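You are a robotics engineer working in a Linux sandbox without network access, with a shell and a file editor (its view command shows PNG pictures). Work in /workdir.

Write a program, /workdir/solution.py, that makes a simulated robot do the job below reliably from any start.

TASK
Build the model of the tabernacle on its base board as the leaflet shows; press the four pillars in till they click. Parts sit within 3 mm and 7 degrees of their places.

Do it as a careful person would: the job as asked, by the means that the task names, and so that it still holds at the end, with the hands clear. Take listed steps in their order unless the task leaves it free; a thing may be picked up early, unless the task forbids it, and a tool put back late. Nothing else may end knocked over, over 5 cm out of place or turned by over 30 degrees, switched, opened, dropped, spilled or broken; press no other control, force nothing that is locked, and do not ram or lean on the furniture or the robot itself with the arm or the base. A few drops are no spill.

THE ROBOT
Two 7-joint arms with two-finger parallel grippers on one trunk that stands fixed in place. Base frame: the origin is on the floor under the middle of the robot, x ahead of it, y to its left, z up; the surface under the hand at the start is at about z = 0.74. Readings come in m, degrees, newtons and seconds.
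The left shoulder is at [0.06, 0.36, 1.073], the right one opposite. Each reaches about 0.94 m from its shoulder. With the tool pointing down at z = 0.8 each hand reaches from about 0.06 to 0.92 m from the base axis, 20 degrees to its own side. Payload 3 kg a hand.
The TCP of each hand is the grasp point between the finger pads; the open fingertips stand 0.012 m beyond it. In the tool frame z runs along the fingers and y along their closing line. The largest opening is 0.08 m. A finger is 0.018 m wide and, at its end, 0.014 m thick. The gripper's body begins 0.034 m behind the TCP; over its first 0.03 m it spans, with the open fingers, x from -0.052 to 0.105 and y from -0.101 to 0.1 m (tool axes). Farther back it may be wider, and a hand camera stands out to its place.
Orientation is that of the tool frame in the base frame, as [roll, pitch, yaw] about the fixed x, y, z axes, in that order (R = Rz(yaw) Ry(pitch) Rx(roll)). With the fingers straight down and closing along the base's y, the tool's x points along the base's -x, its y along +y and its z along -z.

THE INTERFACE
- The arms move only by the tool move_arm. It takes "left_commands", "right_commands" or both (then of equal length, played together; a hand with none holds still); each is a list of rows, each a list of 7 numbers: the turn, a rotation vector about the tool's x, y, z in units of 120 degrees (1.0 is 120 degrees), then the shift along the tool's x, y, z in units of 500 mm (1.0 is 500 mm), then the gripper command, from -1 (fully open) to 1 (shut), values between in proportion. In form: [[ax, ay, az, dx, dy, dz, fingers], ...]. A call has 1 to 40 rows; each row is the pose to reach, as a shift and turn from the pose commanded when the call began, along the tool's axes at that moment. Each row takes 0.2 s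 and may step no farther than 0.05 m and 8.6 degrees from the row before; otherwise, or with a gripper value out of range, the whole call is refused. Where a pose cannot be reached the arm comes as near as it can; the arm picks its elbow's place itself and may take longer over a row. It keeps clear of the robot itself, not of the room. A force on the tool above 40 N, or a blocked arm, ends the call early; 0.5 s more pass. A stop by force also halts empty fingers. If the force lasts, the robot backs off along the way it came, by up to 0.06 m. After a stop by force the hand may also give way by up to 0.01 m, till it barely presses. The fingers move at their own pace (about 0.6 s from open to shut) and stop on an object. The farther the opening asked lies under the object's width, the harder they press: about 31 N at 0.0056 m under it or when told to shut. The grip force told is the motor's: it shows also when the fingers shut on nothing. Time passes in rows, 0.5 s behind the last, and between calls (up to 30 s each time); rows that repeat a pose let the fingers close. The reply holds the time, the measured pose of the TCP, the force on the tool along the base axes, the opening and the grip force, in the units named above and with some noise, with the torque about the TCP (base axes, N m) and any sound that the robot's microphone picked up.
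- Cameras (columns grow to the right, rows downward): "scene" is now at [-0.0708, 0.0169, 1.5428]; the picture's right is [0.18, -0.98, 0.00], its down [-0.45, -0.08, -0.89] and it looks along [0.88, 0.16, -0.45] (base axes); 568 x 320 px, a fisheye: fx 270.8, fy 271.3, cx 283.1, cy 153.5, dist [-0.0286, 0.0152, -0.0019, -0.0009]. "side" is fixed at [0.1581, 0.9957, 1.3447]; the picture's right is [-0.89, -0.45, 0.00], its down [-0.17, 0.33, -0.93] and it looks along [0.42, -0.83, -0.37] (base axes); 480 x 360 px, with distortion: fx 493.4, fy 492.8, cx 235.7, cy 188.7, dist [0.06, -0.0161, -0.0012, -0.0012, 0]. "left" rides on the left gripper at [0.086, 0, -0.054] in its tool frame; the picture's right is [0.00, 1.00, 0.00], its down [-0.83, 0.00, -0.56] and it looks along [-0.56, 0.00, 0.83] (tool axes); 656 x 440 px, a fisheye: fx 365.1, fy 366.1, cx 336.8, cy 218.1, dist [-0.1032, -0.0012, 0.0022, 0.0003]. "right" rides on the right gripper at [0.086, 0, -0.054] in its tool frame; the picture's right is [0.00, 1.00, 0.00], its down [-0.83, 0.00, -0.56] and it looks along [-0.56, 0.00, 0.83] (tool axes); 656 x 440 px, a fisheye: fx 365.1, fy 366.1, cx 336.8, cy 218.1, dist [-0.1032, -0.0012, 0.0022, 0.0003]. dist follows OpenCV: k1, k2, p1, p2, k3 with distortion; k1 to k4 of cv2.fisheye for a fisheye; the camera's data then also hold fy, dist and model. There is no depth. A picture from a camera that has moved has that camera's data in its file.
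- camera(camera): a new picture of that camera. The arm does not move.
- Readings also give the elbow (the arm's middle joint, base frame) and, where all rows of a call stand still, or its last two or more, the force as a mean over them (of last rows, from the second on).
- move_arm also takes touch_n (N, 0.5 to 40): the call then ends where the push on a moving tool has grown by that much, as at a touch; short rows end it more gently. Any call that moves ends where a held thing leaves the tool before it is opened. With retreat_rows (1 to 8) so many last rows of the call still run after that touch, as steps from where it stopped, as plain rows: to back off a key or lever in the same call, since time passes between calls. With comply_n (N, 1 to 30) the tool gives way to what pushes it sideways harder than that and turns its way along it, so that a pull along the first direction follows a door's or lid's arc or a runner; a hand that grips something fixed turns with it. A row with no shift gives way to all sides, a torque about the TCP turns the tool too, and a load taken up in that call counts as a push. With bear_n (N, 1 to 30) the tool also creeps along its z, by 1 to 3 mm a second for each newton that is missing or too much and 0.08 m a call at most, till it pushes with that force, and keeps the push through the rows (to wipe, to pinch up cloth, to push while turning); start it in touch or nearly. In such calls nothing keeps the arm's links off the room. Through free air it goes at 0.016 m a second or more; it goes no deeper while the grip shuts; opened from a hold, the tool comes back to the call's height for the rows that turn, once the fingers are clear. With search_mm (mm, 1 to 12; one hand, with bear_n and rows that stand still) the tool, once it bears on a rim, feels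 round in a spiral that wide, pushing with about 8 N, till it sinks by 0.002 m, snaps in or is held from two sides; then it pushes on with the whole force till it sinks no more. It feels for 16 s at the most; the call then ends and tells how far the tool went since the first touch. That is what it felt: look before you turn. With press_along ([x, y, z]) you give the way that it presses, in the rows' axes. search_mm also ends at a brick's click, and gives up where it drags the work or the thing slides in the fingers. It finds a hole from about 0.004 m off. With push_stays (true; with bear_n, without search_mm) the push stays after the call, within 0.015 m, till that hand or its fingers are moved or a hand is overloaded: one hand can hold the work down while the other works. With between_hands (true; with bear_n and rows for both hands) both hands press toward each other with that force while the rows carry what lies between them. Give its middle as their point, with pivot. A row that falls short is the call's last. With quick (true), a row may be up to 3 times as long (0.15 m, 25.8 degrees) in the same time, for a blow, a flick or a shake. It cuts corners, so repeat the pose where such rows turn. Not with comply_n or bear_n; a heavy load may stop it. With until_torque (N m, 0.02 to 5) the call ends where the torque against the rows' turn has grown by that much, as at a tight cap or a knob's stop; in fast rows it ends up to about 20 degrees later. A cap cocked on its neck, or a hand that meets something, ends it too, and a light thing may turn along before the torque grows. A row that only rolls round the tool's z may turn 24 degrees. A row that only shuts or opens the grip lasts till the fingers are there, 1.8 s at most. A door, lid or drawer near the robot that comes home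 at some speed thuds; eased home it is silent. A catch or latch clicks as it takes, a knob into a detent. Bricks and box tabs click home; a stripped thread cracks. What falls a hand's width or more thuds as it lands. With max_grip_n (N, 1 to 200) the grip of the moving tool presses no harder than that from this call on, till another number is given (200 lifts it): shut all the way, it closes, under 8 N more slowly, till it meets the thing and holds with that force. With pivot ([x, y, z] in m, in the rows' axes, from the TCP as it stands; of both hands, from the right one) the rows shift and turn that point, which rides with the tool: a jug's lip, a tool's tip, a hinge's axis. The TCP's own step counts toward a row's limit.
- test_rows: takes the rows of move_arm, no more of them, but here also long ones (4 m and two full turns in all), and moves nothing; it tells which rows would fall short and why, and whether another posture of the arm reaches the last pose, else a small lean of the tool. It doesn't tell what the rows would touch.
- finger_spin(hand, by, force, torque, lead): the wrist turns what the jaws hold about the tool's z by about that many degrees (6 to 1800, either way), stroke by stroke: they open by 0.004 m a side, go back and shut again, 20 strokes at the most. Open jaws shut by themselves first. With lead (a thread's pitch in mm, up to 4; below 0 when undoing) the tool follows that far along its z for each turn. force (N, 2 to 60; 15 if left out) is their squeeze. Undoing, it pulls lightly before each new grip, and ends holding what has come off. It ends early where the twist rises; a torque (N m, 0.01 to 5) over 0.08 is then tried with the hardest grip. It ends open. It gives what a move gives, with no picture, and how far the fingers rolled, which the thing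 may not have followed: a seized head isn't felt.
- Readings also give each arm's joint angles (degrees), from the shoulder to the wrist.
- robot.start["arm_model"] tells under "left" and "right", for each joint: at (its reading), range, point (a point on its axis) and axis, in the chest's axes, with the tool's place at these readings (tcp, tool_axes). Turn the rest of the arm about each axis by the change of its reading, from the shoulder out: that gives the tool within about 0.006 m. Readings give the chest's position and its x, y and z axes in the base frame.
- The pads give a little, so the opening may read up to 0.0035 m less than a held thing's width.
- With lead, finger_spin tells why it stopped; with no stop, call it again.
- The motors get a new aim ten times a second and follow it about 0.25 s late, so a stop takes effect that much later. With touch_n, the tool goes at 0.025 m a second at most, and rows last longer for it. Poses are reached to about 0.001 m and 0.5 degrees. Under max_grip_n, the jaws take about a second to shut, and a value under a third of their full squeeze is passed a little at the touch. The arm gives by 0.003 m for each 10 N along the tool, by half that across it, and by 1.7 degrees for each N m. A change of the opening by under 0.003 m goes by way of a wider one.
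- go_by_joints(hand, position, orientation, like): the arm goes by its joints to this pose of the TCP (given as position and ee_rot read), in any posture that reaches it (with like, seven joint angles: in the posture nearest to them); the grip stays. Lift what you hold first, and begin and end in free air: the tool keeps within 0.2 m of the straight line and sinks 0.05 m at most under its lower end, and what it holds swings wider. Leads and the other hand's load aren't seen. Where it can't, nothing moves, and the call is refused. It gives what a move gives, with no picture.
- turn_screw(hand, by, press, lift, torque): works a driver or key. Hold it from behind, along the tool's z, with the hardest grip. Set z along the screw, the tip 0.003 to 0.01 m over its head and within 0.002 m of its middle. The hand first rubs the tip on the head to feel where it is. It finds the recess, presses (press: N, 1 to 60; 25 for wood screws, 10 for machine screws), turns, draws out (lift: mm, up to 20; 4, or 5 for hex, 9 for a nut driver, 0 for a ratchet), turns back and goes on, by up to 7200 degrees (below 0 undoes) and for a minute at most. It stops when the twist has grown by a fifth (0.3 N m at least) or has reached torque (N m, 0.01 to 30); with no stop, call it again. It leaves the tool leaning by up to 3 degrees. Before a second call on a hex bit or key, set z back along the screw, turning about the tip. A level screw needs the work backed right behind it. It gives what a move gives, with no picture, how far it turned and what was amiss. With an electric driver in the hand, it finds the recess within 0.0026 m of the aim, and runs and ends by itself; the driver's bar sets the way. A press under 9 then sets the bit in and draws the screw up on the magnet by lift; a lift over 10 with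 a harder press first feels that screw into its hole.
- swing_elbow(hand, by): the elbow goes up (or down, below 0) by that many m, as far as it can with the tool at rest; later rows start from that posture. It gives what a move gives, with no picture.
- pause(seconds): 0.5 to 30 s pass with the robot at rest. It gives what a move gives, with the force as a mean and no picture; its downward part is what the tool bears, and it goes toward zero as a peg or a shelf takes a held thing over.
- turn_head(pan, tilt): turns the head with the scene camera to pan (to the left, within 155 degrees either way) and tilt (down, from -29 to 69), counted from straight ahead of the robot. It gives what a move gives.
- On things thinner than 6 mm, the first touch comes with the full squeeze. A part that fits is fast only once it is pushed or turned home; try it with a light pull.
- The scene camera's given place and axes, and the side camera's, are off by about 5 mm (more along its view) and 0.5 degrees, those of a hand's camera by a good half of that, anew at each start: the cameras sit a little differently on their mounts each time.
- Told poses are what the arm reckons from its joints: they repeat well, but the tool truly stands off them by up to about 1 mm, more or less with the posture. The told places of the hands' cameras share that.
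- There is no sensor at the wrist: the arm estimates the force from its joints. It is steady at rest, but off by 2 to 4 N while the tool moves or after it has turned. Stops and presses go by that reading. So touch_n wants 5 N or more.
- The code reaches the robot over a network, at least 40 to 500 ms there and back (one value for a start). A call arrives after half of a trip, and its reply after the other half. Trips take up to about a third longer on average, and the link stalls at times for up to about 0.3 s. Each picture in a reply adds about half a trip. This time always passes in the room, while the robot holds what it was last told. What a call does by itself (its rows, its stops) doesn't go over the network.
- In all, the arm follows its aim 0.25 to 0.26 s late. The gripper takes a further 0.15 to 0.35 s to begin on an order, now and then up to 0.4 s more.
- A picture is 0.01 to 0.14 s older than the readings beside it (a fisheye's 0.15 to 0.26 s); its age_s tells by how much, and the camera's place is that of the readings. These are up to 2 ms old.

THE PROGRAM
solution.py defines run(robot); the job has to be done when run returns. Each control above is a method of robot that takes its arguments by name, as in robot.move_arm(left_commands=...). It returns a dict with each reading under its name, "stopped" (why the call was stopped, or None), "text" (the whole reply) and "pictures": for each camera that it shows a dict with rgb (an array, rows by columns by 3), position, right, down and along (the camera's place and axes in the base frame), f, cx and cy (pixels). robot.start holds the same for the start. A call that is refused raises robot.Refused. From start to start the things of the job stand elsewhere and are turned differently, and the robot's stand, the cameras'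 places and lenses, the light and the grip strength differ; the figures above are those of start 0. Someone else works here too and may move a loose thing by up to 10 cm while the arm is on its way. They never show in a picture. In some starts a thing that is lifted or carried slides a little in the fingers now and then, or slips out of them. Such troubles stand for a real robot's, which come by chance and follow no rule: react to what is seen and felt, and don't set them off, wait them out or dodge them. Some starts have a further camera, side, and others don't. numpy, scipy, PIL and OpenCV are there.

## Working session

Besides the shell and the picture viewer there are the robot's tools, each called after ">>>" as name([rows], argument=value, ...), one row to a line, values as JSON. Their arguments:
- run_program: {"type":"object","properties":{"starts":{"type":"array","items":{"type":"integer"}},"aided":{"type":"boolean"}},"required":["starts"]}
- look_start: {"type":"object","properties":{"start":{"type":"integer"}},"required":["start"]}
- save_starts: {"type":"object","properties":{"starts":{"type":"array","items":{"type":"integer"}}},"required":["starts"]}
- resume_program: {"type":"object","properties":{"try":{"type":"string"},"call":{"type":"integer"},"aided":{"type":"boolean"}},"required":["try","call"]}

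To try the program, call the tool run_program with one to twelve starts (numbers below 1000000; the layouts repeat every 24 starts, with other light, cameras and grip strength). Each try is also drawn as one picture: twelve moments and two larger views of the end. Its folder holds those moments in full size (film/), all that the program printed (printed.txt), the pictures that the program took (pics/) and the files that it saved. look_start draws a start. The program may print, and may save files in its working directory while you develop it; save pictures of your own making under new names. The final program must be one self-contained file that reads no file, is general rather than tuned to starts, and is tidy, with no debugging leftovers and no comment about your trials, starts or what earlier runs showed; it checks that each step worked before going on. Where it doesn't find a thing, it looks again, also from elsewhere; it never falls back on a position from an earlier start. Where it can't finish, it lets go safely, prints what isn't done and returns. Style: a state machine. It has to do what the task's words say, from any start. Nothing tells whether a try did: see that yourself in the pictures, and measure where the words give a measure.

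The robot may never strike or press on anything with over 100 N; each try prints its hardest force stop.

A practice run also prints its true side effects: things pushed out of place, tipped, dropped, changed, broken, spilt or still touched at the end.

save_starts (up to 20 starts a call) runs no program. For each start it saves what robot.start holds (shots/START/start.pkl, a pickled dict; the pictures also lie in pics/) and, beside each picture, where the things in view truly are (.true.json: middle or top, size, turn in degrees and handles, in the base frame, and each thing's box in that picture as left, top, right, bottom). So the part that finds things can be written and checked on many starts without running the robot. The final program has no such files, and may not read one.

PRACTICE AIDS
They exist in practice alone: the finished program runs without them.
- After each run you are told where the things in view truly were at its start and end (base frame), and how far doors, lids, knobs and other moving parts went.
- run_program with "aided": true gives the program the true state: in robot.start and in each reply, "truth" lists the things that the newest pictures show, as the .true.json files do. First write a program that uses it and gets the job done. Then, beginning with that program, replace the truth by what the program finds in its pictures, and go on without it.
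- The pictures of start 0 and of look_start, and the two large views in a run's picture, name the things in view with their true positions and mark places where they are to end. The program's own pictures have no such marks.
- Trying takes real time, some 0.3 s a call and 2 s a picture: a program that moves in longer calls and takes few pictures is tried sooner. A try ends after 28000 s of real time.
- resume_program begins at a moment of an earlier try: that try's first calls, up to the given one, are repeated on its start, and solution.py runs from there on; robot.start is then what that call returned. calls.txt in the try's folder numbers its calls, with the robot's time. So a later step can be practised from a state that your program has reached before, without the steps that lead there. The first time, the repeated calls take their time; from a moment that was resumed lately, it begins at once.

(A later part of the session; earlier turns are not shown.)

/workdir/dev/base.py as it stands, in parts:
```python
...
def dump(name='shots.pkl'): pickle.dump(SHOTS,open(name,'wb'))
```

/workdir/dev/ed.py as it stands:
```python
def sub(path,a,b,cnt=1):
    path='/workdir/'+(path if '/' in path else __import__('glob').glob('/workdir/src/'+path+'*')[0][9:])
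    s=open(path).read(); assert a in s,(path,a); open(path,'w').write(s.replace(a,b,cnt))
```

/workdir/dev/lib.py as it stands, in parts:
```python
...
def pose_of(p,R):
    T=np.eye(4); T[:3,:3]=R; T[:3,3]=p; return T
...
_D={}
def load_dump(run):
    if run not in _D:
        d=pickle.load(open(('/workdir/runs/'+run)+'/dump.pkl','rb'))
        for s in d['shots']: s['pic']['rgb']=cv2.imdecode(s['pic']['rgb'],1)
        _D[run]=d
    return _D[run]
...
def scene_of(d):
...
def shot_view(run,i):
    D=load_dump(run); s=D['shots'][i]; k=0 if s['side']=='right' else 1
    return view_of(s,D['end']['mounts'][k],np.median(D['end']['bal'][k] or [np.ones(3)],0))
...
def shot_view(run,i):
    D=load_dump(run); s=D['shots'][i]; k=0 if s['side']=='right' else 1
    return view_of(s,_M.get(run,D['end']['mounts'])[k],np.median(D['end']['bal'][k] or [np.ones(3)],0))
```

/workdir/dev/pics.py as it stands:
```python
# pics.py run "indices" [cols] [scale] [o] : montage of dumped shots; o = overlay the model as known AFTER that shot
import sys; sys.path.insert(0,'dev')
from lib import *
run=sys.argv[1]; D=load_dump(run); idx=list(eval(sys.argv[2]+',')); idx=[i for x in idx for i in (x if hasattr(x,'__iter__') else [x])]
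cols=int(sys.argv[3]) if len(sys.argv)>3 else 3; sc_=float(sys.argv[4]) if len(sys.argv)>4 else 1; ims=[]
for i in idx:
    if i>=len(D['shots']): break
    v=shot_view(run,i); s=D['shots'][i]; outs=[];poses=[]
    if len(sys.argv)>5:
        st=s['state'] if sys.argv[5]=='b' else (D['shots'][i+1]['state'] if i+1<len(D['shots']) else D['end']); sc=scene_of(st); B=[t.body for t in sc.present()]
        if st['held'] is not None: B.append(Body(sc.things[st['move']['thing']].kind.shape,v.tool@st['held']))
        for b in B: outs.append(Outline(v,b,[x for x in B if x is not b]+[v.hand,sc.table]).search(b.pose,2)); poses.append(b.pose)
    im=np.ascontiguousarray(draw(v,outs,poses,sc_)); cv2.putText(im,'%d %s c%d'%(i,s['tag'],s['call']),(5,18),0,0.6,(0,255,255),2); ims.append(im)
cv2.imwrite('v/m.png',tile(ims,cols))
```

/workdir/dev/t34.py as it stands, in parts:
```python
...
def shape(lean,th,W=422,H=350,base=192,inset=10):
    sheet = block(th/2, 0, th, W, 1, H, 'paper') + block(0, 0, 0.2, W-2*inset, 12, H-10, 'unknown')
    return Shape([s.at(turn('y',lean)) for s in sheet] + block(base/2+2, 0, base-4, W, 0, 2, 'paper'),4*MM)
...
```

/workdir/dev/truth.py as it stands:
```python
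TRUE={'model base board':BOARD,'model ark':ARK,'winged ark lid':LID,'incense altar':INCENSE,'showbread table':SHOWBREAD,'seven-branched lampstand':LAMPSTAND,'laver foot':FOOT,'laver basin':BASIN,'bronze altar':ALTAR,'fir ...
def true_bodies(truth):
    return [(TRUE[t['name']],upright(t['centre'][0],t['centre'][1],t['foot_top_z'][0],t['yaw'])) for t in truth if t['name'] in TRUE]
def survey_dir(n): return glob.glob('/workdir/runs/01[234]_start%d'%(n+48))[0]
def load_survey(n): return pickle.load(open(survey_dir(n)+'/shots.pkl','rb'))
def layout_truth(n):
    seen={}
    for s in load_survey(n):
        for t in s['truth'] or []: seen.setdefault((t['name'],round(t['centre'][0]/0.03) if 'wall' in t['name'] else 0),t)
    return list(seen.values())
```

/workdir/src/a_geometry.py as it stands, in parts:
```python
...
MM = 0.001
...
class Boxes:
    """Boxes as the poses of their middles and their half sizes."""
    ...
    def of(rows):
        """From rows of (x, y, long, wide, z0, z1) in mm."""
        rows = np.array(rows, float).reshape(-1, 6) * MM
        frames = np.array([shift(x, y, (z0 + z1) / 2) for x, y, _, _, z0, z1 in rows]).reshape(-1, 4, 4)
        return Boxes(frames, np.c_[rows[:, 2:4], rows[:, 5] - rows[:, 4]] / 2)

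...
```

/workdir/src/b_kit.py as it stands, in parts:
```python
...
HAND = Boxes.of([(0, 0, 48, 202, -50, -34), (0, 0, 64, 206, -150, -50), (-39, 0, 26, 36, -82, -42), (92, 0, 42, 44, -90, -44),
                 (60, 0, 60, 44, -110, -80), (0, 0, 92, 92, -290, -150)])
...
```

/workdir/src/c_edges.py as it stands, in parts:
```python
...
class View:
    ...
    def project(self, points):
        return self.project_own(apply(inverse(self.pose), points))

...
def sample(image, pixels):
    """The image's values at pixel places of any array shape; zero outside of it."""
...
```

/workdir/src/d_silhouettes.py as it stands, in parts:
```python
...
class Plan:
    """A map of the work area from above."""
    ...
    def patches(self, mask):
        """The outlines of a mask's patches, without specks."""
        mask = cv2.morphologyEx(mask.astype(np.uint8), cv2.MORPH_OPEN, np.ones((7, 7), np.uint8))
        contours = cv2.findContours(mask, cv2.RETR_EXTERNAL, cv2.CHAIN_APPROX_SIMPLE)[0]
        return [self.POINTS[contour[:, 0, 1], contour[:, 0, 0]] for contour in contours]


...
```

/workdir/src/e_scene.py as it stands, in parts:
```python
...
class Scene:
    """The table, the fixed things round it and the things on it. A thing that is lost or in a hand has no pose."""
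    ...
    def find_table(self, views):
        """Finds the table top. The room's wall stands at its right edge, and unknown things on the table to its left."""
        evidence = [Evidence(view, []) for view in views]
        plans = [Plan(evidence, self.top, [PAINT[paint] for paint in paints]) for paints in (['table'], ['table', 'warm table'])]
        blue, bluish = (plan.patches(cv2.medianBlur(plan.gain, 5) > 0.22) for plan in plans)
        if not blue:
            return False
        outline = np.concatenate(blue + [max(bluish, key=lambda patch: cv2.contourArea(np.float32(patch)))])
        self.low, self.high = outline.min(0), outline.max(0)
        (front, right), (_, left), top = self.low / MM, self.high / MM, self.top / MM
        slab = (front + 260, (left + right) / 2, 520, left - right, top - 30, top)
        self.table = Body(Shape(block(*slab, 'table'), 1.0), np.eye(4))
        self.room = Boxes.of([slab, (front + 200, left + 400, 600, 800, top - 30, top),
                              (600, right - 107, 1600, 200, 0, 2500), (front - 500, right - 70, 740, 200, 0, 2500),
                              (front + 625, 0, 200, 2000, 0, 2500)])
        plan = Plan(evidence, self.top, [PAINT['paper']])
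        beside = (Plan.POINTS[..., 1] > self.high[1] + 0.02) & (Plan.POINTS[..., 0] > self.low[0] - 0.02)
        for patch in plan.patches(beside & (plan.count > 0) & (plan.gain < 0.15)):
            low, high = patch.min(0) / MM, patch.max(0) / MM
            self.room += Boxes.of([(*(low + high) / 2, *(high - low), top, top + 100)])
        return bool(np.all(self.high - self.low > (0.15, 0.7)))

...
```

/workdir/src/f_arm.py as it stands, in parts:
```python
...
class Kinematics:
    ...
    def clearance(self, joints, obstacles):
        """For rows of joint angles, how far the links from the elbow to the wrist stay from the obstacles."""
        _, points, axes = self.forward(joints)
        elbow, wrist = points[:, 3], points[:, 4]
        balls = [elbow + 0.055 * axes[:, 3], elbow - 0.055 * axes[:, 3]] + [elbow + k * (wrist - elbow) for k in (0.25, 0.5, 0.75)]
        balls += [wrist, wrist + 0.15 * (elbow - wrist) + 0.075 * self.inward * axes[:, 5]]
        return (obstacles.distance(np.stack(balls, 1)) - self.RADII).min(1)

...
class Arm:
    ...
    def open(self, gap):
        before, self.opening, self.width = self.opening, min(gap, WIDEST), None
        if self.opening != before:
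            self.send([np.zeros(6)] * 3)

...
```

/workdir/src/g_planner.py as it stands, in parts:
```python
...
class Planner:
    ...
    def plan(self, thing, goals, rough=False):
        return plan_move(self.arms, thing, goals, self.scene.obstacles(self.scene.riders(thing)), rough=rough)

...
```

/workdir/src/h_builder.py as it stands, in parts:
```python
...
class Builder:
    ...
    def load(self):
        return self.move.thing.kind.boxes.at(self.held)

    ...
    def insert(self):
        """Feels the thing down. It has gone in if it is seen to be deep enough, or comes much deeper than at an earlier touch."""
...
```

```bash
cd /workdir && python3 dev/lg.py 034_start134 0 2000 s | cut -c1-260; python3 dev/lg.py 034_start132 125 240 f | cut -c1-300; python3 dev/lg.py 034_start135 655 700 f | cut -c1-400
```

```text
87 right leaflet SLIDE cost 3.1 slant 25
112 right bronze altar ASIDE cost 8.5 slant 25 !!SETBACK the bronze altar is not where it was SEARCH116
123 right laver foot seat cost 0.5 slant 0 [0 -0.2 7.2] [0.1 0.3 0.3]
154 right showbread table seat cost 0.0 slant 0 [-0.4 0 6.6] [0.9 0.6 -0.1]
185 right incense altar seat cost 0.0 slant 0 [0.3 0.3 7.1] [0.4 0.4 -0.1]
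216 right ark seat cost 0.2 slant 5 [-0.1 -0.1 7.] [0.1 0.3 2.9] [-0.2 -0.5 2.9] [-0.4 1.1 2.8] [1.8 0.2 4.] [-0.9 0.2 -1.]
277 right lampstand ASIDE cost 6.6 slant 5 [1. 1.1 0.1]
303 right lampstand seat cost 0.0 slant 0 [-0.5 -1.1 7.3] [0.6 0.3 0.4] !!SETBACK no way is found to fit the bronze altar

GRASP 128 |p26 laver foot r2 q0.92 [0.4 0.4 0.4] [0 0 -0.8] n97; call 139 move_arm stopped in row 1 (right hand): the force on the tool passed its limit at 40 N (th; shut 35.8 for 18.0; SETBACK a move ended early: the grip on the laver foot is not as it should be;
RECOVER 139
SEARCH 141 |p27 |p28 |p29 |p30 |p31 locate share 0.52; locate share 0.36; locate share 0.21; locate share 0.06; locate share 0.00; locate share -0.04; laver foot hand r3 q0.87 [-0.4 0.1 1.1] [0 -0.1 -1.9] n287; laver foot hand r3 q0.34 [-0.5 0.8 0.2] [-4.2 0.5 4.8] n278; laver foot hand r2 q0.34 [-0
CHOOSE 161 => right laver foot seat cost 1.4 slant 10 open 18/40 at [583.6 223.1 740] to [751.9 -225.1 755.7] (0s);
APPROACH 161 |p32 locate share 0.61; laver foot r2 q0.77 [0.1 -0.4 0.1] [0 0 0] n103;
GRASP 169 SETBACK a move ended early: the fingers do not get round the laver foot;
RECOVER 173
SEARCH 174 |p33 |p34 |p35 |p36 |p37 locate share 0.54; locate share 0.37; locate share 0.20; laver foot hand r3 q0.89 [-0.5 0 0.9] [0 0 -1.7] n284; laver foot hand r3 q0.32 [-0.7 0.4 0.4] [-5.1 0.4 6.8] n259; laver foot hand r2 q0.33 [-0.6 0.2 -0.7] [1.3 -0.6 0.7] n258; laver foot hand r5 q0.35 [-0.
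CHOOSE 194 => right laver foot seat cost 1.5 slant 5 open 18/40 at [583.5 222.9 740] to [751.9 -225.1 755.7] (0s);
APPROACH 194 |p38 locate share 0.52; laver foot r2 q0.87 [-0.1 0.5 0] [0 0 0] n109;
GRASP 202 SETBACK a move ended early: the fingers do not get round the laver foot;
RECOVER 205
SEARCH 206 |p39 |p40 |p41 |p42 |p43 locate share 0.54; locate share 0.37; locate share 0.20; laver foot hand r3 q0.89 [-0.5 0.1 1.1] [0 0 -1.5] n288; laver foot hand r3 q0.36 [0.5 -0.1 0.3] [8.8 -0.3 3.1] n267; laver foot hand r2 q0.36 [0.4 -0.2 0.1] [-1.1 0 2.9] n266; laver foot hand r5 q0.36 [0.5 
CHOOSE 226 => right laver foot seat cost 1.6 slant 5 open 18/40 at [583.5 223.1 740] to [751.9 -225.1 755.7] (0s);
APPROACH 226 |p44 locate share 0.55; laver foot r2 q0.89 [-0.3 0.2 0] [0 0 0.5] n110;
GRASP 234 |p45 laver foot r2 q0.88 [-0.2 0.1 0.3] [0 0 -0.2] n95; shut 17.0 for 18.0;

CHECK 656 |p121 B r2 q0.84 [0.2 0.2 0.2] [0 0 0] n482; long wall r2 q0.87 [0.3 0 0] [0.1 0.2 0.1] n75;
CHOOSE 658 => right end wall seat cost 0.8 slant 0 open 5/19 at [648. 105.6 744.9] to [716. -4. 760.1] (0s);
APPROACH 658 |p122 panel rack r5 q0.85 [0 0.3 0.1] [-0.1 0 0.1] n327; end wall r2 q0.69 [-0.3 -0.2 -0.3] [0.2 0 0.4] n123; end wall r2 q0.21 [-0.1 0 -0.2] [0.5 0 0.3] n114; end wall r2 q0.23 [0 0 0.1] [0 0 0] n113; short wall r2 q0.76 [-0.3 -0.2 -0.1] [-0.1 0 -0.2] n90; short wall r2 q0.17 [-0.2 -0.1 0] [0.4 0 0.1] n85; short wall r2 q0.23 [-0.2 0.1 -0.1] [-0.5 0 -0.2] n95;
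GRASP 664 |p123 panel rack r2 q0.89 [-0.1 -0.2 0.1] [0 0.1 0] n348; end wall r2 q0.82 [0.1 -0.3 0] [-0.4 0 -0.2] n125; shut 4.6 for 4.5;
LIFT 672 |p124 panel rack hand r4 q0.89 [0.1 0 -0.4] [0 0.2 0] n342; panel rack hand r4 q0.15 [0.1 -2. -1.7] [-1.2 -4.4 -1.8] n398; planks x -0.4 z 0.0 tilt 0.0;
CARRY 675 SETBACK the end wall left the hand;
RECOVER 676
SEARCH 678 |p125 |p126 |p127 |p128 |p129 locate share 0.38; locate share 0.38; locate share 0.67; locate share 0.40; locate share 0.26; locate share 0.26; locate share 0.69; locate share 0.26; end wall hand r3 q0.00 [0 0 0] [0 0 0] n0; end wall hand r2 q0.00 [0 0 0] [0 0 0] n0; end wall hand r5 q0.00 [0 0 0] [0 0 0] n0; end wall hand r3 q0.00 [0 0 0] [0 0 0] n0; end wall hand r2 q0.00 [0 0 0] [0 0
```

View /workdir/runs/034_start134/film.png

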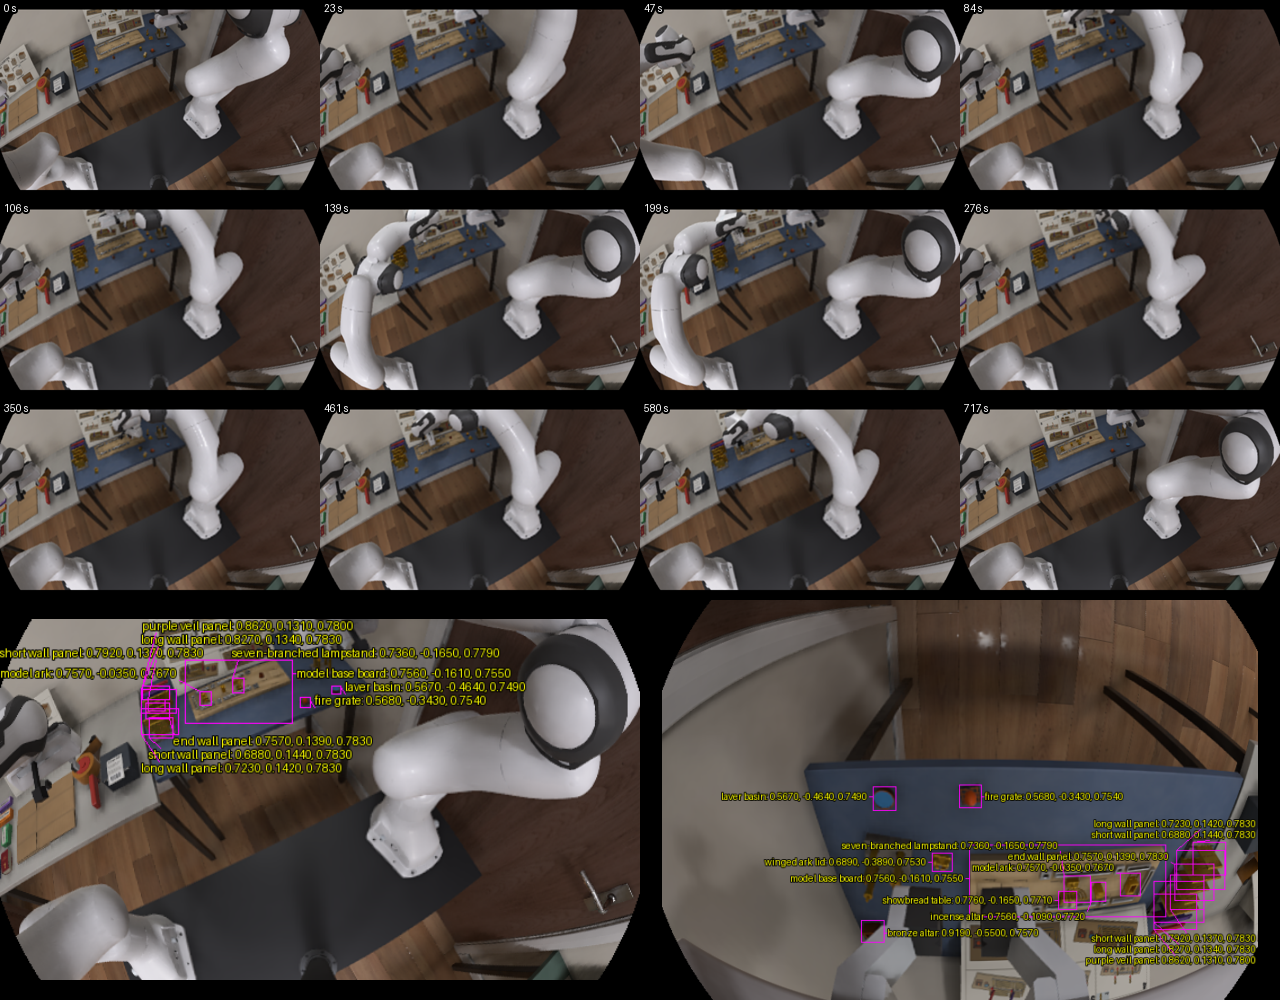

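```bash
cd /workdir && sed -n 125,142p runs/034_start132/calls.txt | cut -c1-260; grep -n "call 139\|call 173\|call 17[0-3]\|call 13[0-9]" runs/034_start132/log.txt | cut -c1-400; python3 dev/lg.py 034_start132 100 130 s;  python3 dev/pics.py 034_start132 "25,26,32,44" 2 1 o
```

```text
125 186.5 s go_by_joints
126 187.8 s go_by_joints
127 188.8 s pause
128 188.9 s camera
129 190.0 s move_arm
130 192.0 s move_arm
131 193.3 s move_arm
132 194.4 s pause
133 194.4 s camera
134 195.5 s move_arm
135 196.5 s move_arm
136 197.5 s move_arm
137 198.4 s move_arm
138 199.4 s move_arm
139 200.2 s move_arm
140 201.6 s move_arm
141 203.1 s move_arm
142 205.1 s go_by_joints
87:   call 130 move_arm stopped: stopped in row 7 (right hand): the force on the tool changed by as much as was asked; the 
88:   pic 26 call 133
90:   call 139 move_arm stopped: stopped in row 1 (right hand): the force on the tool passed its limit at 40 N (the reading
93:RECOVER call 139 t 200
120:   call 171 move_arm stopped: stopped in row 7 (right hand): the force on the tool changed by as much as was asked; the 
121:   call 172 move_arm stopped: stopped in row 2 (right hand): the force on the tool changed by as much as was asked; the 
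122:   call 173 move_arm stopped: stopped in row 2 (right hand): the force on the tool changed by as much as was asked; the 
124:RECOVER call 173 t 250
 [0 0.2 7.7] [0.3 0.1 0]
122 right laver foot seat cost 1.3 slant 10 <call 139 stopped in row 1 (right hand): the force on the tool passed its limit at 40 N (th> !!SETBACK a move ended early: the grip on the laver foot is not as it should be
```

View /workdir/v/m.png

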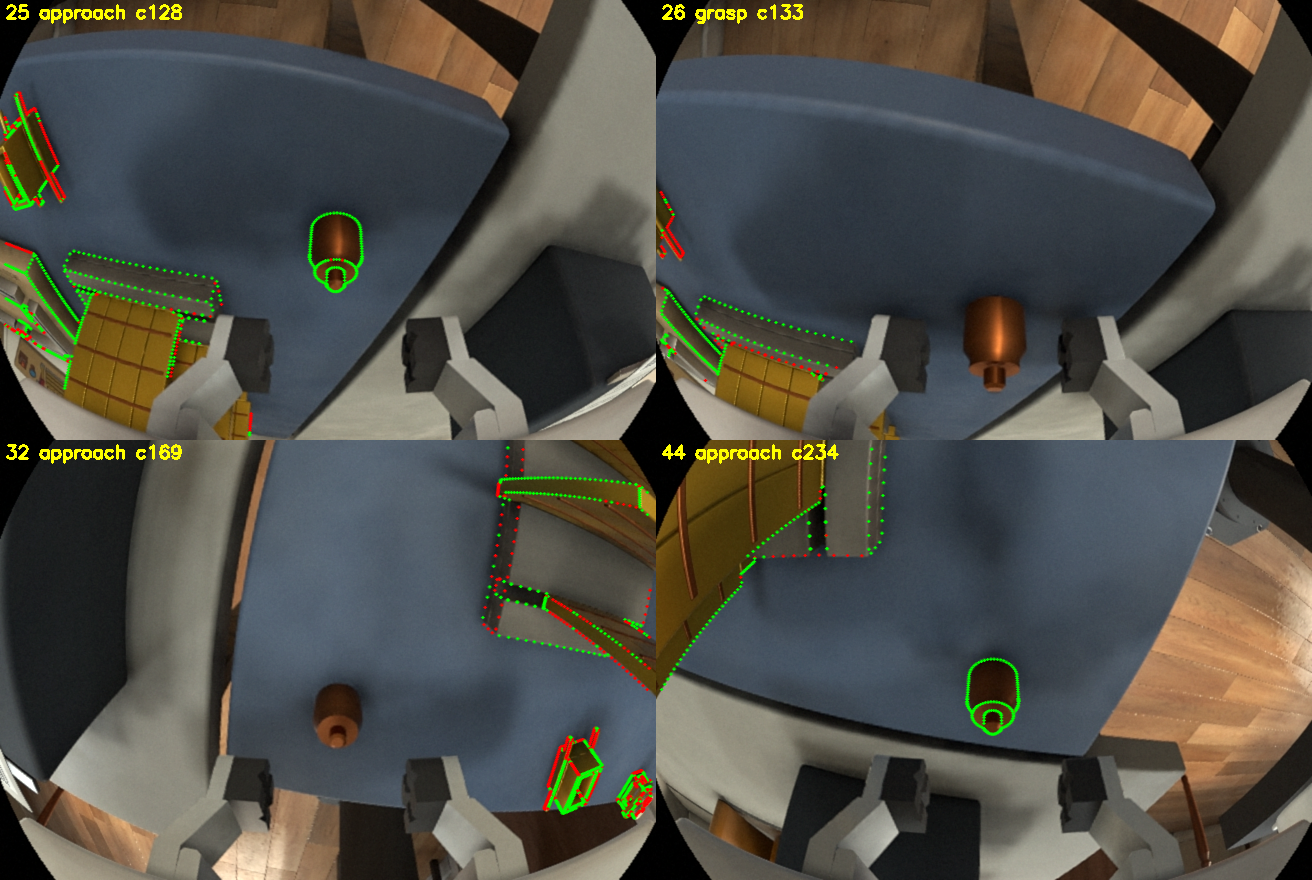

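```bash
cd /workdir && export OMP_NUM_THREADS=1 OPENBLAS_NUM_THREADS=1 && cat > /tmp/a.py <<'EOF'
import sys; sys.path.insert(0,'dev')
from lib import *
np.set_printoptions(precision=1)
run='034_start132'; D=load_dump(run); sc=scene_of(D['shots'][26]['state'])
print(sc.low*1e3,sc.high*1e3)
for f,h in zip(sc.room.frames,sc.room.halves): print((f[:3,3]-h)*1e3,(f[:3,3]+h)*1e3)
for i in (26,32,38,45):
    s=D['shots'][i]; T=pose_of(s['p'],s['R']); print(i,s['p']*1e3,s['R'].round(2).tolist(),HAND.clearance(T,sc.room)*1e3)
for i in range(7): print(i,D['shots'][i]['side'],D['shots'][i]['p']*1e3)
EOF
python3 /tmp/a.py; grep -n "call 139" runs/034_start132/log.txt; python3 dev/pics.py 034_start132 "0,5,6,27,28,29" 2 1
```

```text
[ 527. -539.] [1031.  265.]
[ 527. -539.  710.] [1047.  265.  740.]
[427. 265. 710.] [1027. 1065.  740.]
[-200. -746.    0.] [1400. -546. 2500.]
[-343. -709.    0.] [ 397. -509. 2500.]
[ 1052. -1000.     0.] [1252. 1000. 2500.]
[806. 472. 740.] [830. 496. 840.]
[548. 343. 740.] [680. 475. 840.]
26 [583.1 221.8 759. ] [[-0.95, -0.28, 0.17], [-0.27, 0.96, 0.05], [-0.18, -0.0, -0.98]] [15.9]
32 [582.8 222.8 794.2] [[0.96, 0.22, 0.17], [0.22, -0.97, 0.04], [0.17, -0.0, -0.99]] [16.3]
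38 [583.  223.  794.2] [[-1.0, 0.03, 0.09], [0.03, 1.0, -0.0], [-0.09, 0.0, -1.0]] [15.9]
45 [582.9 223.5 759.5] [[0.24, -0.97, -0.02], [-0.97, -0.24, 0.09], [-0.09, -0.0, -1.0]] [30.]
0 left [577.1  80.5 972.2]
1 right [ 577.  -149.7  972.4]
2 right [ 577.4 -359.9  972. ]
3 right [ 752.8 -349.4  947.2]
4 right [ 633.2 -109.5  947.1]
5 left [772.5 204.6 947. ]
6 left [613.2 184.9 947.6]
90:   call 139 move_arm stopped: stopped in row 1 (right hand): the force on the tool passed its limit at 40 N (the reading
93:RECOVER call 139 t 200
```

View /workdir/v/m.png

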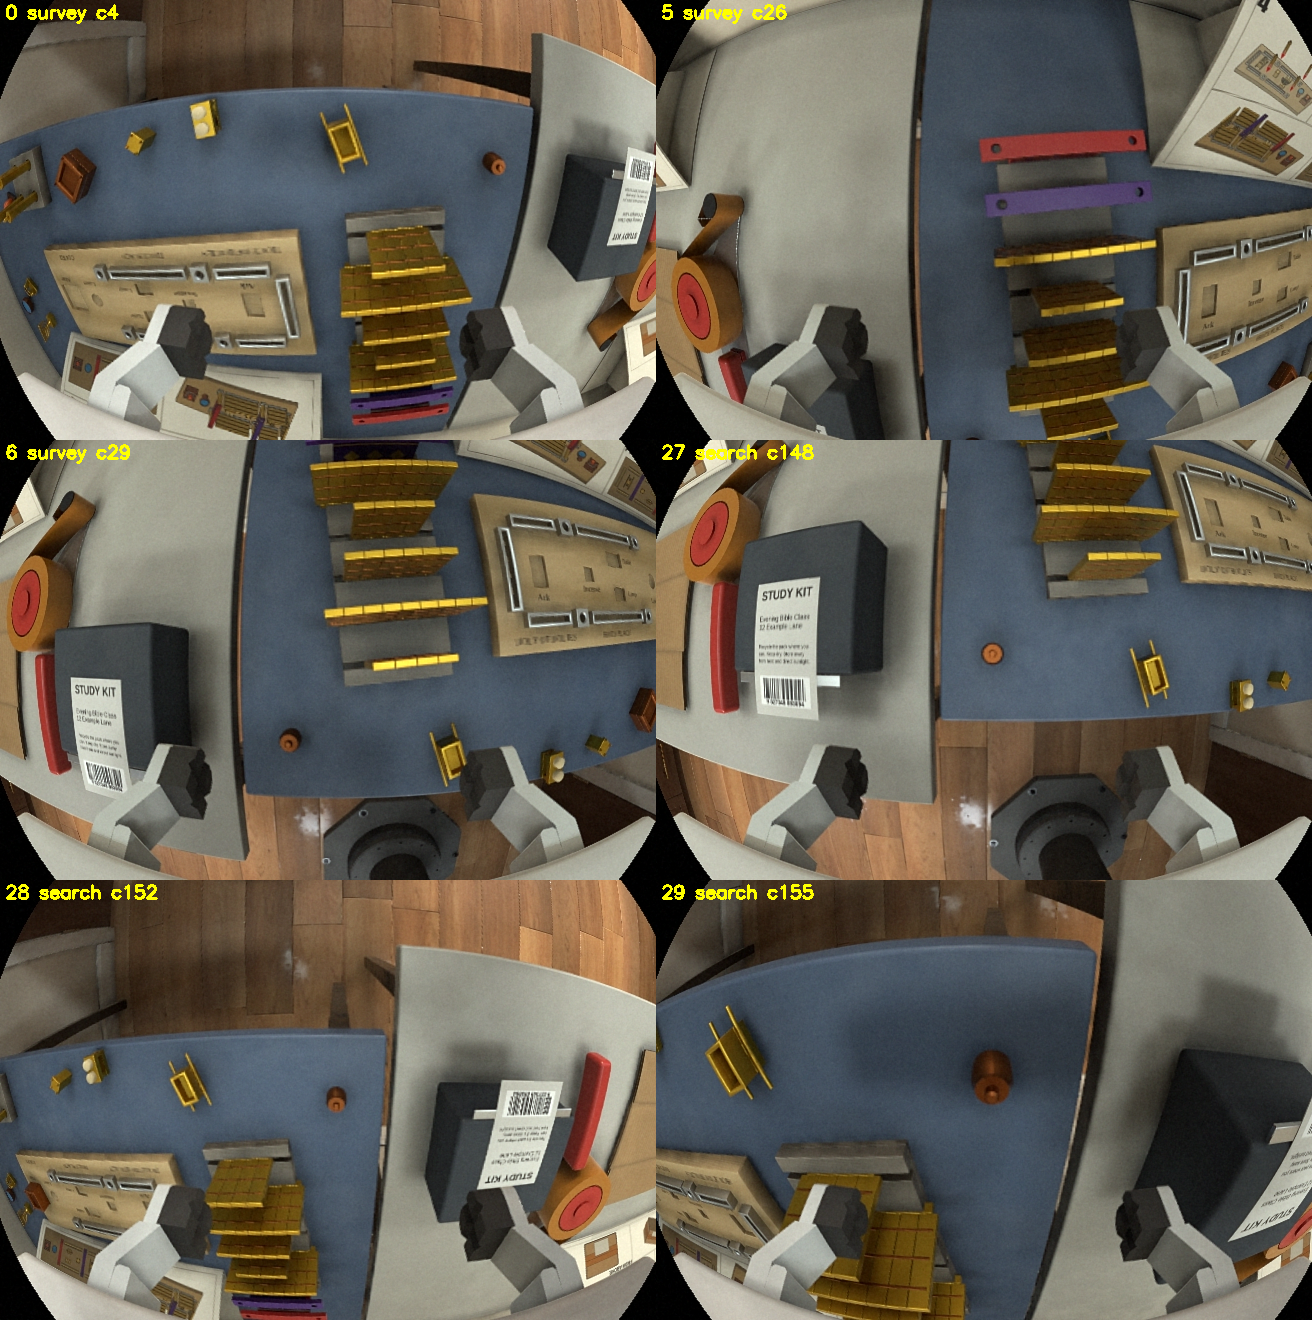

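```bash
cd /workdir && export OMP_NUM_THREADS=1 OPENBLAS_NUM_THREADS=1 && cat src/d_silhouettes.py && cat > /tmp/a.py <<'EOF'
import sys,pickle,glob; import numpy as np
np.set_printoptions(precision=0,suppress=True,linewidth=200)
for r in sorted(glob.glob('runs/03[24]_*')):
    d=pickle.load(open(r+'/dump.pkl','rb'))['end']; o=np.r_[d['low'][0],d['high'][1]]
    print(r[-3:],o*1e3,[np.r_[f[:2,3]-h[:2]-o,f[:2,3]+h[:2]-o].__mul__(1e3).round().astype(int).tolist() for f,h in list(zip(*d['room']))[5:]])
EOF
python3 /tmp/a.py
```

```text
# ---------------------------------------------------------------- finding things by their colours and silhouettes

def chroma(rgb):
    """Colour without brightness, as a point of a plane with grey at its origin."""
    red, green, blue = np.moveaxis(np.asarray(rgb, np.float32) + 2, -1, 0)
    total = red + green + blue
    return np.stack([0.707 * (red - blue) / total, 1.225 * (green / total - 1 / 3)], -1)


CHROMAS = chroma(list(COLOURS.values()))


def balance_of(view):
    """The channel gains that give the table top, the bluest large area where the table stands, its known colour."""
    pixels = view.project(np.mgrid[0.57:0.95:0.004, -0.58:0.16:0.004, TABLE_TOP:1:1].reshape(3, -1).T)
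    rgb = sample(cv2.blur(view.rgb, (5, 5)), pixels[view.margin(pixels) > 10])
    rgb = rgb[rgb.min(1) > 20]
    if len(rgb) < 2000:
        return None
    blueness = np.log(rgb[:, 2] / rgb[:, 0])
    level = np.percentile(blueness, 88)
    for _ in range(3):
        table = np.abs(blueness - level) < 0.08
        level = np.median(blueness[table])
    gains = np.array(COLOURS['table']) / np.median(rgb[table] / rgb[table].sum(1)[:, None], 0)
    return gains / gains.mean()


def misfit(chromas, paint):
    """From 0, where a colour is that of the paint (one, or one for each), to 1, where it surely is not."""
    known = CHROMAS[paint]
    strength, way, off = np.linalg.norm(known, axis=-1), unit(known), chromas - known
    along = np.sum(off * way, -1) / (0.04 + 0.55 * strength)
    across = (off[..., 0] * way[..., 1] - off[..., 1] * way[..., 0]) / (0.03 + 0.2 * strength)
    return np.where(paint == PAINT['unknown'], 0.6, np.minimum(1, np.hypot(along, across)))


class Evidence:
    """A view set against what is known of the scene, to tell where a further thing would explain it better."""

    STEP = 3

    def __init__(self, view, bodies):
        self.view = view
        rows, columns = np.indices(view.rgb.shape[:2])[:, 1::self.STEP, 1::self.STEP]
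        rays = view.rays(np.stack([columns, rows], -1).reshape(-1, 2))
        self.depth, self.paint = (a.reshape(rows.shape) for a in cast(view.eye, rays, bodies + [view.hand])[:2])

    def gains(self, points, paints, slack):
        """For each paint what it gains at these points, which may lie the slack behind known things; and which are seen."""
        pixels = self.view.project(points)
        cells = np.clip(np.rint((pixels[..., ::-1] - 1) / self.STEP).astype(int), 0, np.array(self.depth.shape) - 1)
        depth, known = (a[cells[..., 0], cells[..., 1]] for a in (self.depth, self.paint))
        seen = (self.view.margin(pixels) > 3) & (known != PAINT['hidden'])
        seen &= depth > np.linalg.norm(points - self.view.eye, axis=-1) - slack
        colours = chroma(sample(self.view.rgb, pixels))
        before = misfit(colours, known)
        return [np.float32((before - misfit(colours, paint)) * seen) for paint in paints], seen


class Plan:
    """A map of the work area from above."""

    CELL = 3 * MM
    POINTS = np.stack(np.mgrid[0.35:1.2:CELL, -0.8:0.55:CELL], -1)

    def __init__(self, evidence, height, paints, reach=0.42):
        points = np.dstack([self.POINTS, np.full(self.POINTS.shape[:2], height)])
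        total = self.count = np.zeros(points.shape[:2])
        for item in evidence:
            gains, seen = item.gains(points, paints, 0.02)
            seen &= np.linalg.norm(points - item.view.eye, axis=-1) < reach
            total, self.count = total + np.max(gains, 0).clip(0) * seen, self.count + seen
        self.gain, self.points = np.float32(total / np.maximum(self.count, 1)), points

    def peaks(self, size, count, allowed=True):
        """The places where a thing of this size is likeliest."""
        smooth, found = cv2.GaussianBlur(self.gain, (0, 0), size / 4 / self.CELL) * allowed, []
        while len(found) < count and smooth.max() > 0.06:
            found.append(self.points[np.unravel_index(smooth.argmax(), smooth.shape)])
            smooth[np.linalg.norm(self.points - found[-1], axis=-1) < size] = 0
        return found

    def patches(self, mask):
        """The outlines of a mask's patches, without specks."""
        mask = cv2.morphologyEx(mask.astype(np.uint8), cv2.MORPH_OPEN, np.ones((7, 7), np.uint8))
        contours = cv2.findContours(mask, cv2.RETR_EXTERNAL, cv2.CHAIN_APPROX_SIMPLE)[0]
        return [self.POINTS[contour[:, 0, 1], contour[:, 0, 0]] for contour in contours]


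class Window:
    """What a view shows round one place, redrawn as by a pinhole camera that aims at it."""

    def __init__(self, evidence, centre, shape, leeway, cell):
        eye, self.cell, self.shape = evidence.view.eye, cell, shape
        self.distance, ahead = np.linalg.norm(centre - eye), unit(centre - eye)
        right = unit(np.cross(evidence.view.pose[:3, 1], ahead))
        self.axes = np.c_[right, np.cross(ahead, right), ahead]
        self.inner, self.leeway = int(1.05 * shape.radius / cell) + 2, int(leeway / cell) + 1
        steps = np.arange(-self.inner - self.leeway, self.inner + self.leeway + 1) * cell
        points = centre + steps[None, :, None] * self.axes[:, 0] + steps[:, None, None] * self.axes[:, 1]
        self.paints = sorted({solid.paint for solid in shape.solids} - {PAINT['hidden']})
        self.gains, seen = evidence.gains(points, self.paints, shape.radius + leeway / 2)
        self.worth = seen[self.leeway:-self.leeway, self.leeway:-self.leeway].mean() ** 2 / self.distance

    def scores(self, rotation, offsets):
        """The gain in area for the shape so turned, with its middle at each offset from the window's place."""
        local = (self.shape.corners - self.shape.centre) @ (self.axes.T @ rotation).T
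        flat = local[:, :2] * self.distance / np.maximum(self.distance + local[:, 2:], 0.03) / self.cell
        corners, start = np.int32(np.rint((flat + self.inner) * 16)), 0
        canvas = np.zeros((2 * self.inner + 1,) * 2, np.uint8)
        for solid in self.shape.solids:
            cv2.fillConvexPoly(canvas, cv2.convexHull(corners[start:start + len(solid.corners)]), solid.paint, shift=4)
            start += len(solid.corners)
        total = sum(cv2.matchTemplate(gain, np.float32(canvas == paint), cv2.TM_CCORR)
                    for gain, paint in zip(self.gains, self.paints))
        moved = offsets @ self.axes
        places = moved[:, :2] * self.distance / (self.distance + moved[:, 2:]) / self.cell + self.leeway
        return sample(total, places) * self.cell ** 2, np.count_nonzero(canvas) * self.cell ** 2


class Match:
    """The best pose of a shape among the given rotations near a place: its gain in area and in share of its silhouette."""

    def __init__(self, evidence, shape, centre, rotations, leeway):
        cell = max(MM, shape.radius / 45)
        windows = sorted((Window(e, centre, shape, leeway, cell) for e in evidence), key=lambda w: -w.worth)
        windows = [w for w in windows[:4] if w.worth > 0.3 * windows[0].worth]
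        steps = np.arange(-int(leeway / cell), int(leeway / cell) + 1) * cell
        offsets = np.stack(np.meshgrid(steps, steps, 0.0), -1).reshape(-1, 3)
        self.gain, self.share, self.pose = -1.0, 0.0, None
        for rotation in rotations if windows else ():
            gains, areas = zip(*(w.scores(rotation, offsets) for w in windows))
            gains = np.mean(gains, 0)
            if gains.max() > self.gain:
                self.gain, self.share = gains.max(), gains.max() / np.mean(areas)
                self.pose = shift(*centre + offsets[gains.argmax()] - rotation @ shape.centre)
                self.pose[:3, :3] = rotation


def match_resting(evidence, shape, place, rest, yaws, leeway):
    """The best match near a place for a shape that rests as in that pose, but for a turn about z."""
    centre = np.r_[place[:2], apply(rest, shape.centre)[2]]
    return Match(evidence, shape, centre, [(turn('z', yaw) @ rest)[:3, :3] for yaw in yaws], leeway)


def locate(evidence, shape, place, rest, yaws, leeway):
    """As match_resting, and then once more with finer turns round the best."""
    coarse = match_resting(evidence, shape, place, rest, yaws, leeway)
    if coarse.pose is None or len(yaws) == 1:
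        return coarse
    finer = yaw_of(coarse.pose @ inverse(rest)) + np.linspace(-0.8, 0.8, 9) * (yaws[1] - yaws[0])
    return match_resting(evidence, shape, apply(coarse.pose, shape.centre), rest, finer, leeway / 2)
120 [527. 268.] []
121 [527. 217.] [[492, 87, 519, 129], [279, 204, 306, 231], [105, 183, 138, 210], [51, 75, 153, 177]]
122 [575. 166.] [[285, 207, 306, 228], [51, 60, 156, 207]]
123 [572. 265.] [[282, 207, 309, 237], [111, 189, 138, 216], [24, 60, 159, 180]]
124 [527. 217.] [[282, 207, 303, 225], [42, 54, 153, 204]]
125 [527. 166.] [[282, 207, 303, 228], [102, 183, 144, 210], [45, 69, 153, 132]]
126 [527. 265.] [[276, 207, 303, 234], [21, 54, 156, 210]]
127 [527. 166.] [[276, 207, 303, 237], [105, 177, 150, 216], [57, 78, 153, 132], [15, 102, 39, 126]]
128 [527. 217.] [[270, 204, 303, 234], [42, 72, 153, 213]]
129 [527. 217.] [[42, 54, 156, 204]]
130 [527. 217.] [[252, 207, 303, 234], [42, 54, 156, 216]]
131 [527. 265.] [[282, 207, 303, 228], [21, 63, 153, 207]]
132 [527. 265.] [[279, 207, 303, 231], [21, 78, 153, 210]]
133 [527. 214.] [[282, 207, 303, 225], [42, 60, 156, 207]]
134 [527. 217.] [[279, 207, 303, 228], [42, 54, 153, 210]]
135 [527. 214.] [[282, 210, 303, 231], [42, 57, 153, 210]]
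136 [527. 217.] [[282, 207, 303, 228], [42, 54, 153, 207]]
137 [527. 214.] [[282, 207, 303, 228], [45, 60, 156, 207]]
138 [527. 217.] [[42, 54, 156, 198]]
139 [527. 217.] [[273, 204, 306, 234], [42, 51, 153, 213]]
```

```bash
cd /workdir && export OMP_NUM_THREADS=1 OPENBLAS_NUM_THREADS=1 && cat > /tmp/e.py <<'EOF'
import sys; sys.path.insert(0,'dev')
from ed import sub
sub('d','''        total = self.count = np.zeros(points.shape[:2])''','''        total = light = self.count = np.zeros(points.shape[:2])''')
sub('d','''            total, self.count = total + np.max(gains, 0).clip(0) * seen, self.count + seen
        self.gain, self.points = np.float32(total / np.maximum(self.count, 1)), points''','''            total, self.count = total + np.max(gains, 0).clip(0) * seen, self.count + seen
            light = light + sample(item.view.light, item.view.project(points)) * seen
        self.gain, self.light = np.float32([total, light] / np.maximum(self.count, 1))
        self.points = points''')
sub('e','''        beside = (Plan.POINTS[..., 1] > self.high[1] + 0.02) & (Plan.POINTS[..., 0] > self.low[0] - 0.02)
        for patch in plan.patches(beside & (plan.count > 0) & (plan.gain < 0.15)):
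            low, high = patch.min(0) / MM, patch.max(0) / MM
            self.room += Boxes.of([(*(low + high) / 2, *(high - low), top, top + 100)])''','''        beside = (Plan.POINTS[..., 1] > self.high[1] + 0.02) & (Plan.POINTS[..., 0] > self.low[0] - 0.02) & (plan.count > 0)
        bare = (plan.gain > 0.15) & (plan.light > 0.5 * np.median(np.r_[plan.light[beside], 0]))
        for patch in plan.patches(beside & ~bare):
            low, high = patch.min(0) / MM, patch.max(0) / MM
            self.room += Boxes.of([(*(low + high) / 2, *(high - low + 10), top, top + 100)])''')
EOF
python3 /tmp/e.py; cat > /tmp/a.py <<'EOF'
import sys; sys.path.insert(0,'dev')
from lib import *
np.set_printoptions(precision=0)
for run in sorted(r.split('/')[-1] for r in glob.glob('runs/03[24]_*'))[int(sys.argv[1])::2]:
    D=load_dump(run); V=[shot_view(run,i) for i,s in enumerate(D['shots']) if s['tag']=='survey']
    sc=Scene(); sc.find_table(V); o=np.r_[sc.low[0],sc.high[1]]
    print(run[-3:],o*1e3,[np.r_[f[:2,3]-h[:2]-o,f[:2,3]+h[:2]-o].__mul__(1e3).round().astype(int).tolist() for f,h in list(zip(sc.room.frames,sc.room.halves))[5:]],flush=True)
    sys.modules['lib']._D.clear()
EOF
python3 /tmp/a.py 0 & python3 /tmp/a.py 1; wait
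```

```text
120 [527. 268.] [[37, 43, 113, 92]]
121 [527. 217.] [[490, 85, 524, 131], [274, 199, 311, 236], [22, 31, 164, 215]]
122 [575. 166.] [[280, 202, 311, 233], [31, 34, 161, 212]]
123 [572. 265.] [[277, 202, 314, 242], [19, 28, 167, 221]]
124 [527. 217.] [[277, 202, 308, 230], [22, 34, 158, 209]]
125 [527. 166.] [[277, 202, 308, 233], [97, 175, 149, 215], [31, 40, 161, 140]]
126 [527. 265.] [[271, 199, 308, 239], [16, 31, 161, 215]]
127 [527. 166.] [[271, 202, 308, 242], [100, 166, 149, 221], [34, 37, 167, 137]]
128 [527. 217.] [[268, 199, 308, 239], [28, 31, 158, 218]]
129 [527. 217.] [[25, 31, 161, 209]]
130 [527. 217.] [[268, 202, 308, 239], [25, 28, 170, 221]]
131 [527. 265.] [[277, 202, 308, 233], [16, 31, 158, 212]]
132 [527. 265.] [[274, 202, 308, 236], [16, 31, 161, 215]]
133 [527. 214.] [[277, 202, 308, 230], [16, 34, 161, 212]]
134 [527. 217.] [[274, 202, 308, 233], [25, 31, 161, 215]]
135 [527. 214.] [[277, 205, 308, 236], [16, 37, 161, 215]]
136 [527. 217.] [[277, 202, 308, 233], [22, 34, 164, 212]]
137 [527. 214.] [[277, 202, 308, 233], [19, 31, 164, 212]]
138 [527. 217.] [[31, 25, 164, 203]]
139 [527. 217.] [[268, 199, 311, 239], [31, 28, 167, 218]]
```

```bash
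cd /workdir && python3 - <<'EOF'
import sys; sys.path.insert(0,'dev')
from ed import sub
sub('e','*(high - low + 10), top','*(high - low), top')
EOF
for r in runs/0[0-3]*; do [ -f $r/log.txt ] && grep -H -B4 "left the hand" $r/log.txt | grep -v "   fit\|pic\|planks" | sed 's/.*runs\///; s/log.txt//' | cut -c1-230 | tail -6; done | head -70; python3 dev/pics.py 034_start135 "124,125,127,128" 2 1
```

```text
018_start11/-   shut 16.9 for 18.0
018_start11/-CARRY call 121 t 208
018_start11/-   call 124 go_by_joints stopped: stopped (right hand): the held thing left the tool; the commanded pose is now the measured
018_start11/:SETBACK the laver foot left the hand
024_start92/-   shut 13.7 for 14.0
024_start92/-CARRY call 457 t 609
024_start92/:SETBACK the pillar left the hand
024_start94/-   shut 11.0 for 15.7
024_start94/-CARRY call 383 t 513
024_start94/:SETBACK the ark lid left the hand
028_start111/-   shut 16.8 for 18.0
028_start111/-CARRY call 130 t 210
028_start111/:SETBACK the laver foot left the hand
028_start117/-   shut 4.5 for 4.5
028_start117/-CARRY call 854 t 1231
028_start117/:SETBACK the long wall left the hand
032_start122/-   shut 4.6 for 4.5
032_start122/-LIFT call 591 t 936
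032_start122/:SETBACK the long wall left the hand
--
032_start129/-   shut 29.9 for 30.0
032_start129/-LIFT call 278 t 459
032_start129/-CARRY call 278 t 459
032_start129/-   call 281 go_by_joints stopped: stopped (right hand): the held thing left the tool; the commanded pose is now the measured
032_start129/:SETBACK the ark left the hand
034_start135/-CARRY call 114 t 186
034_start135/-   call 118 go_by_joints stopped: stopped (right hand): the held thing left the tool; the commanded pose is now the measured heard: thud
034_start135/:SETBACK the bronze altar left the hand
--
034_start135/-CARRY call 675 t 903
034_start135/:SETBACK the end wall left the hand
034_start138/-   shut 4.7 for 4.5
034_start138/-LIFT call 800 t 1108
034_start138/:SETBACK the long wall left the hand
```

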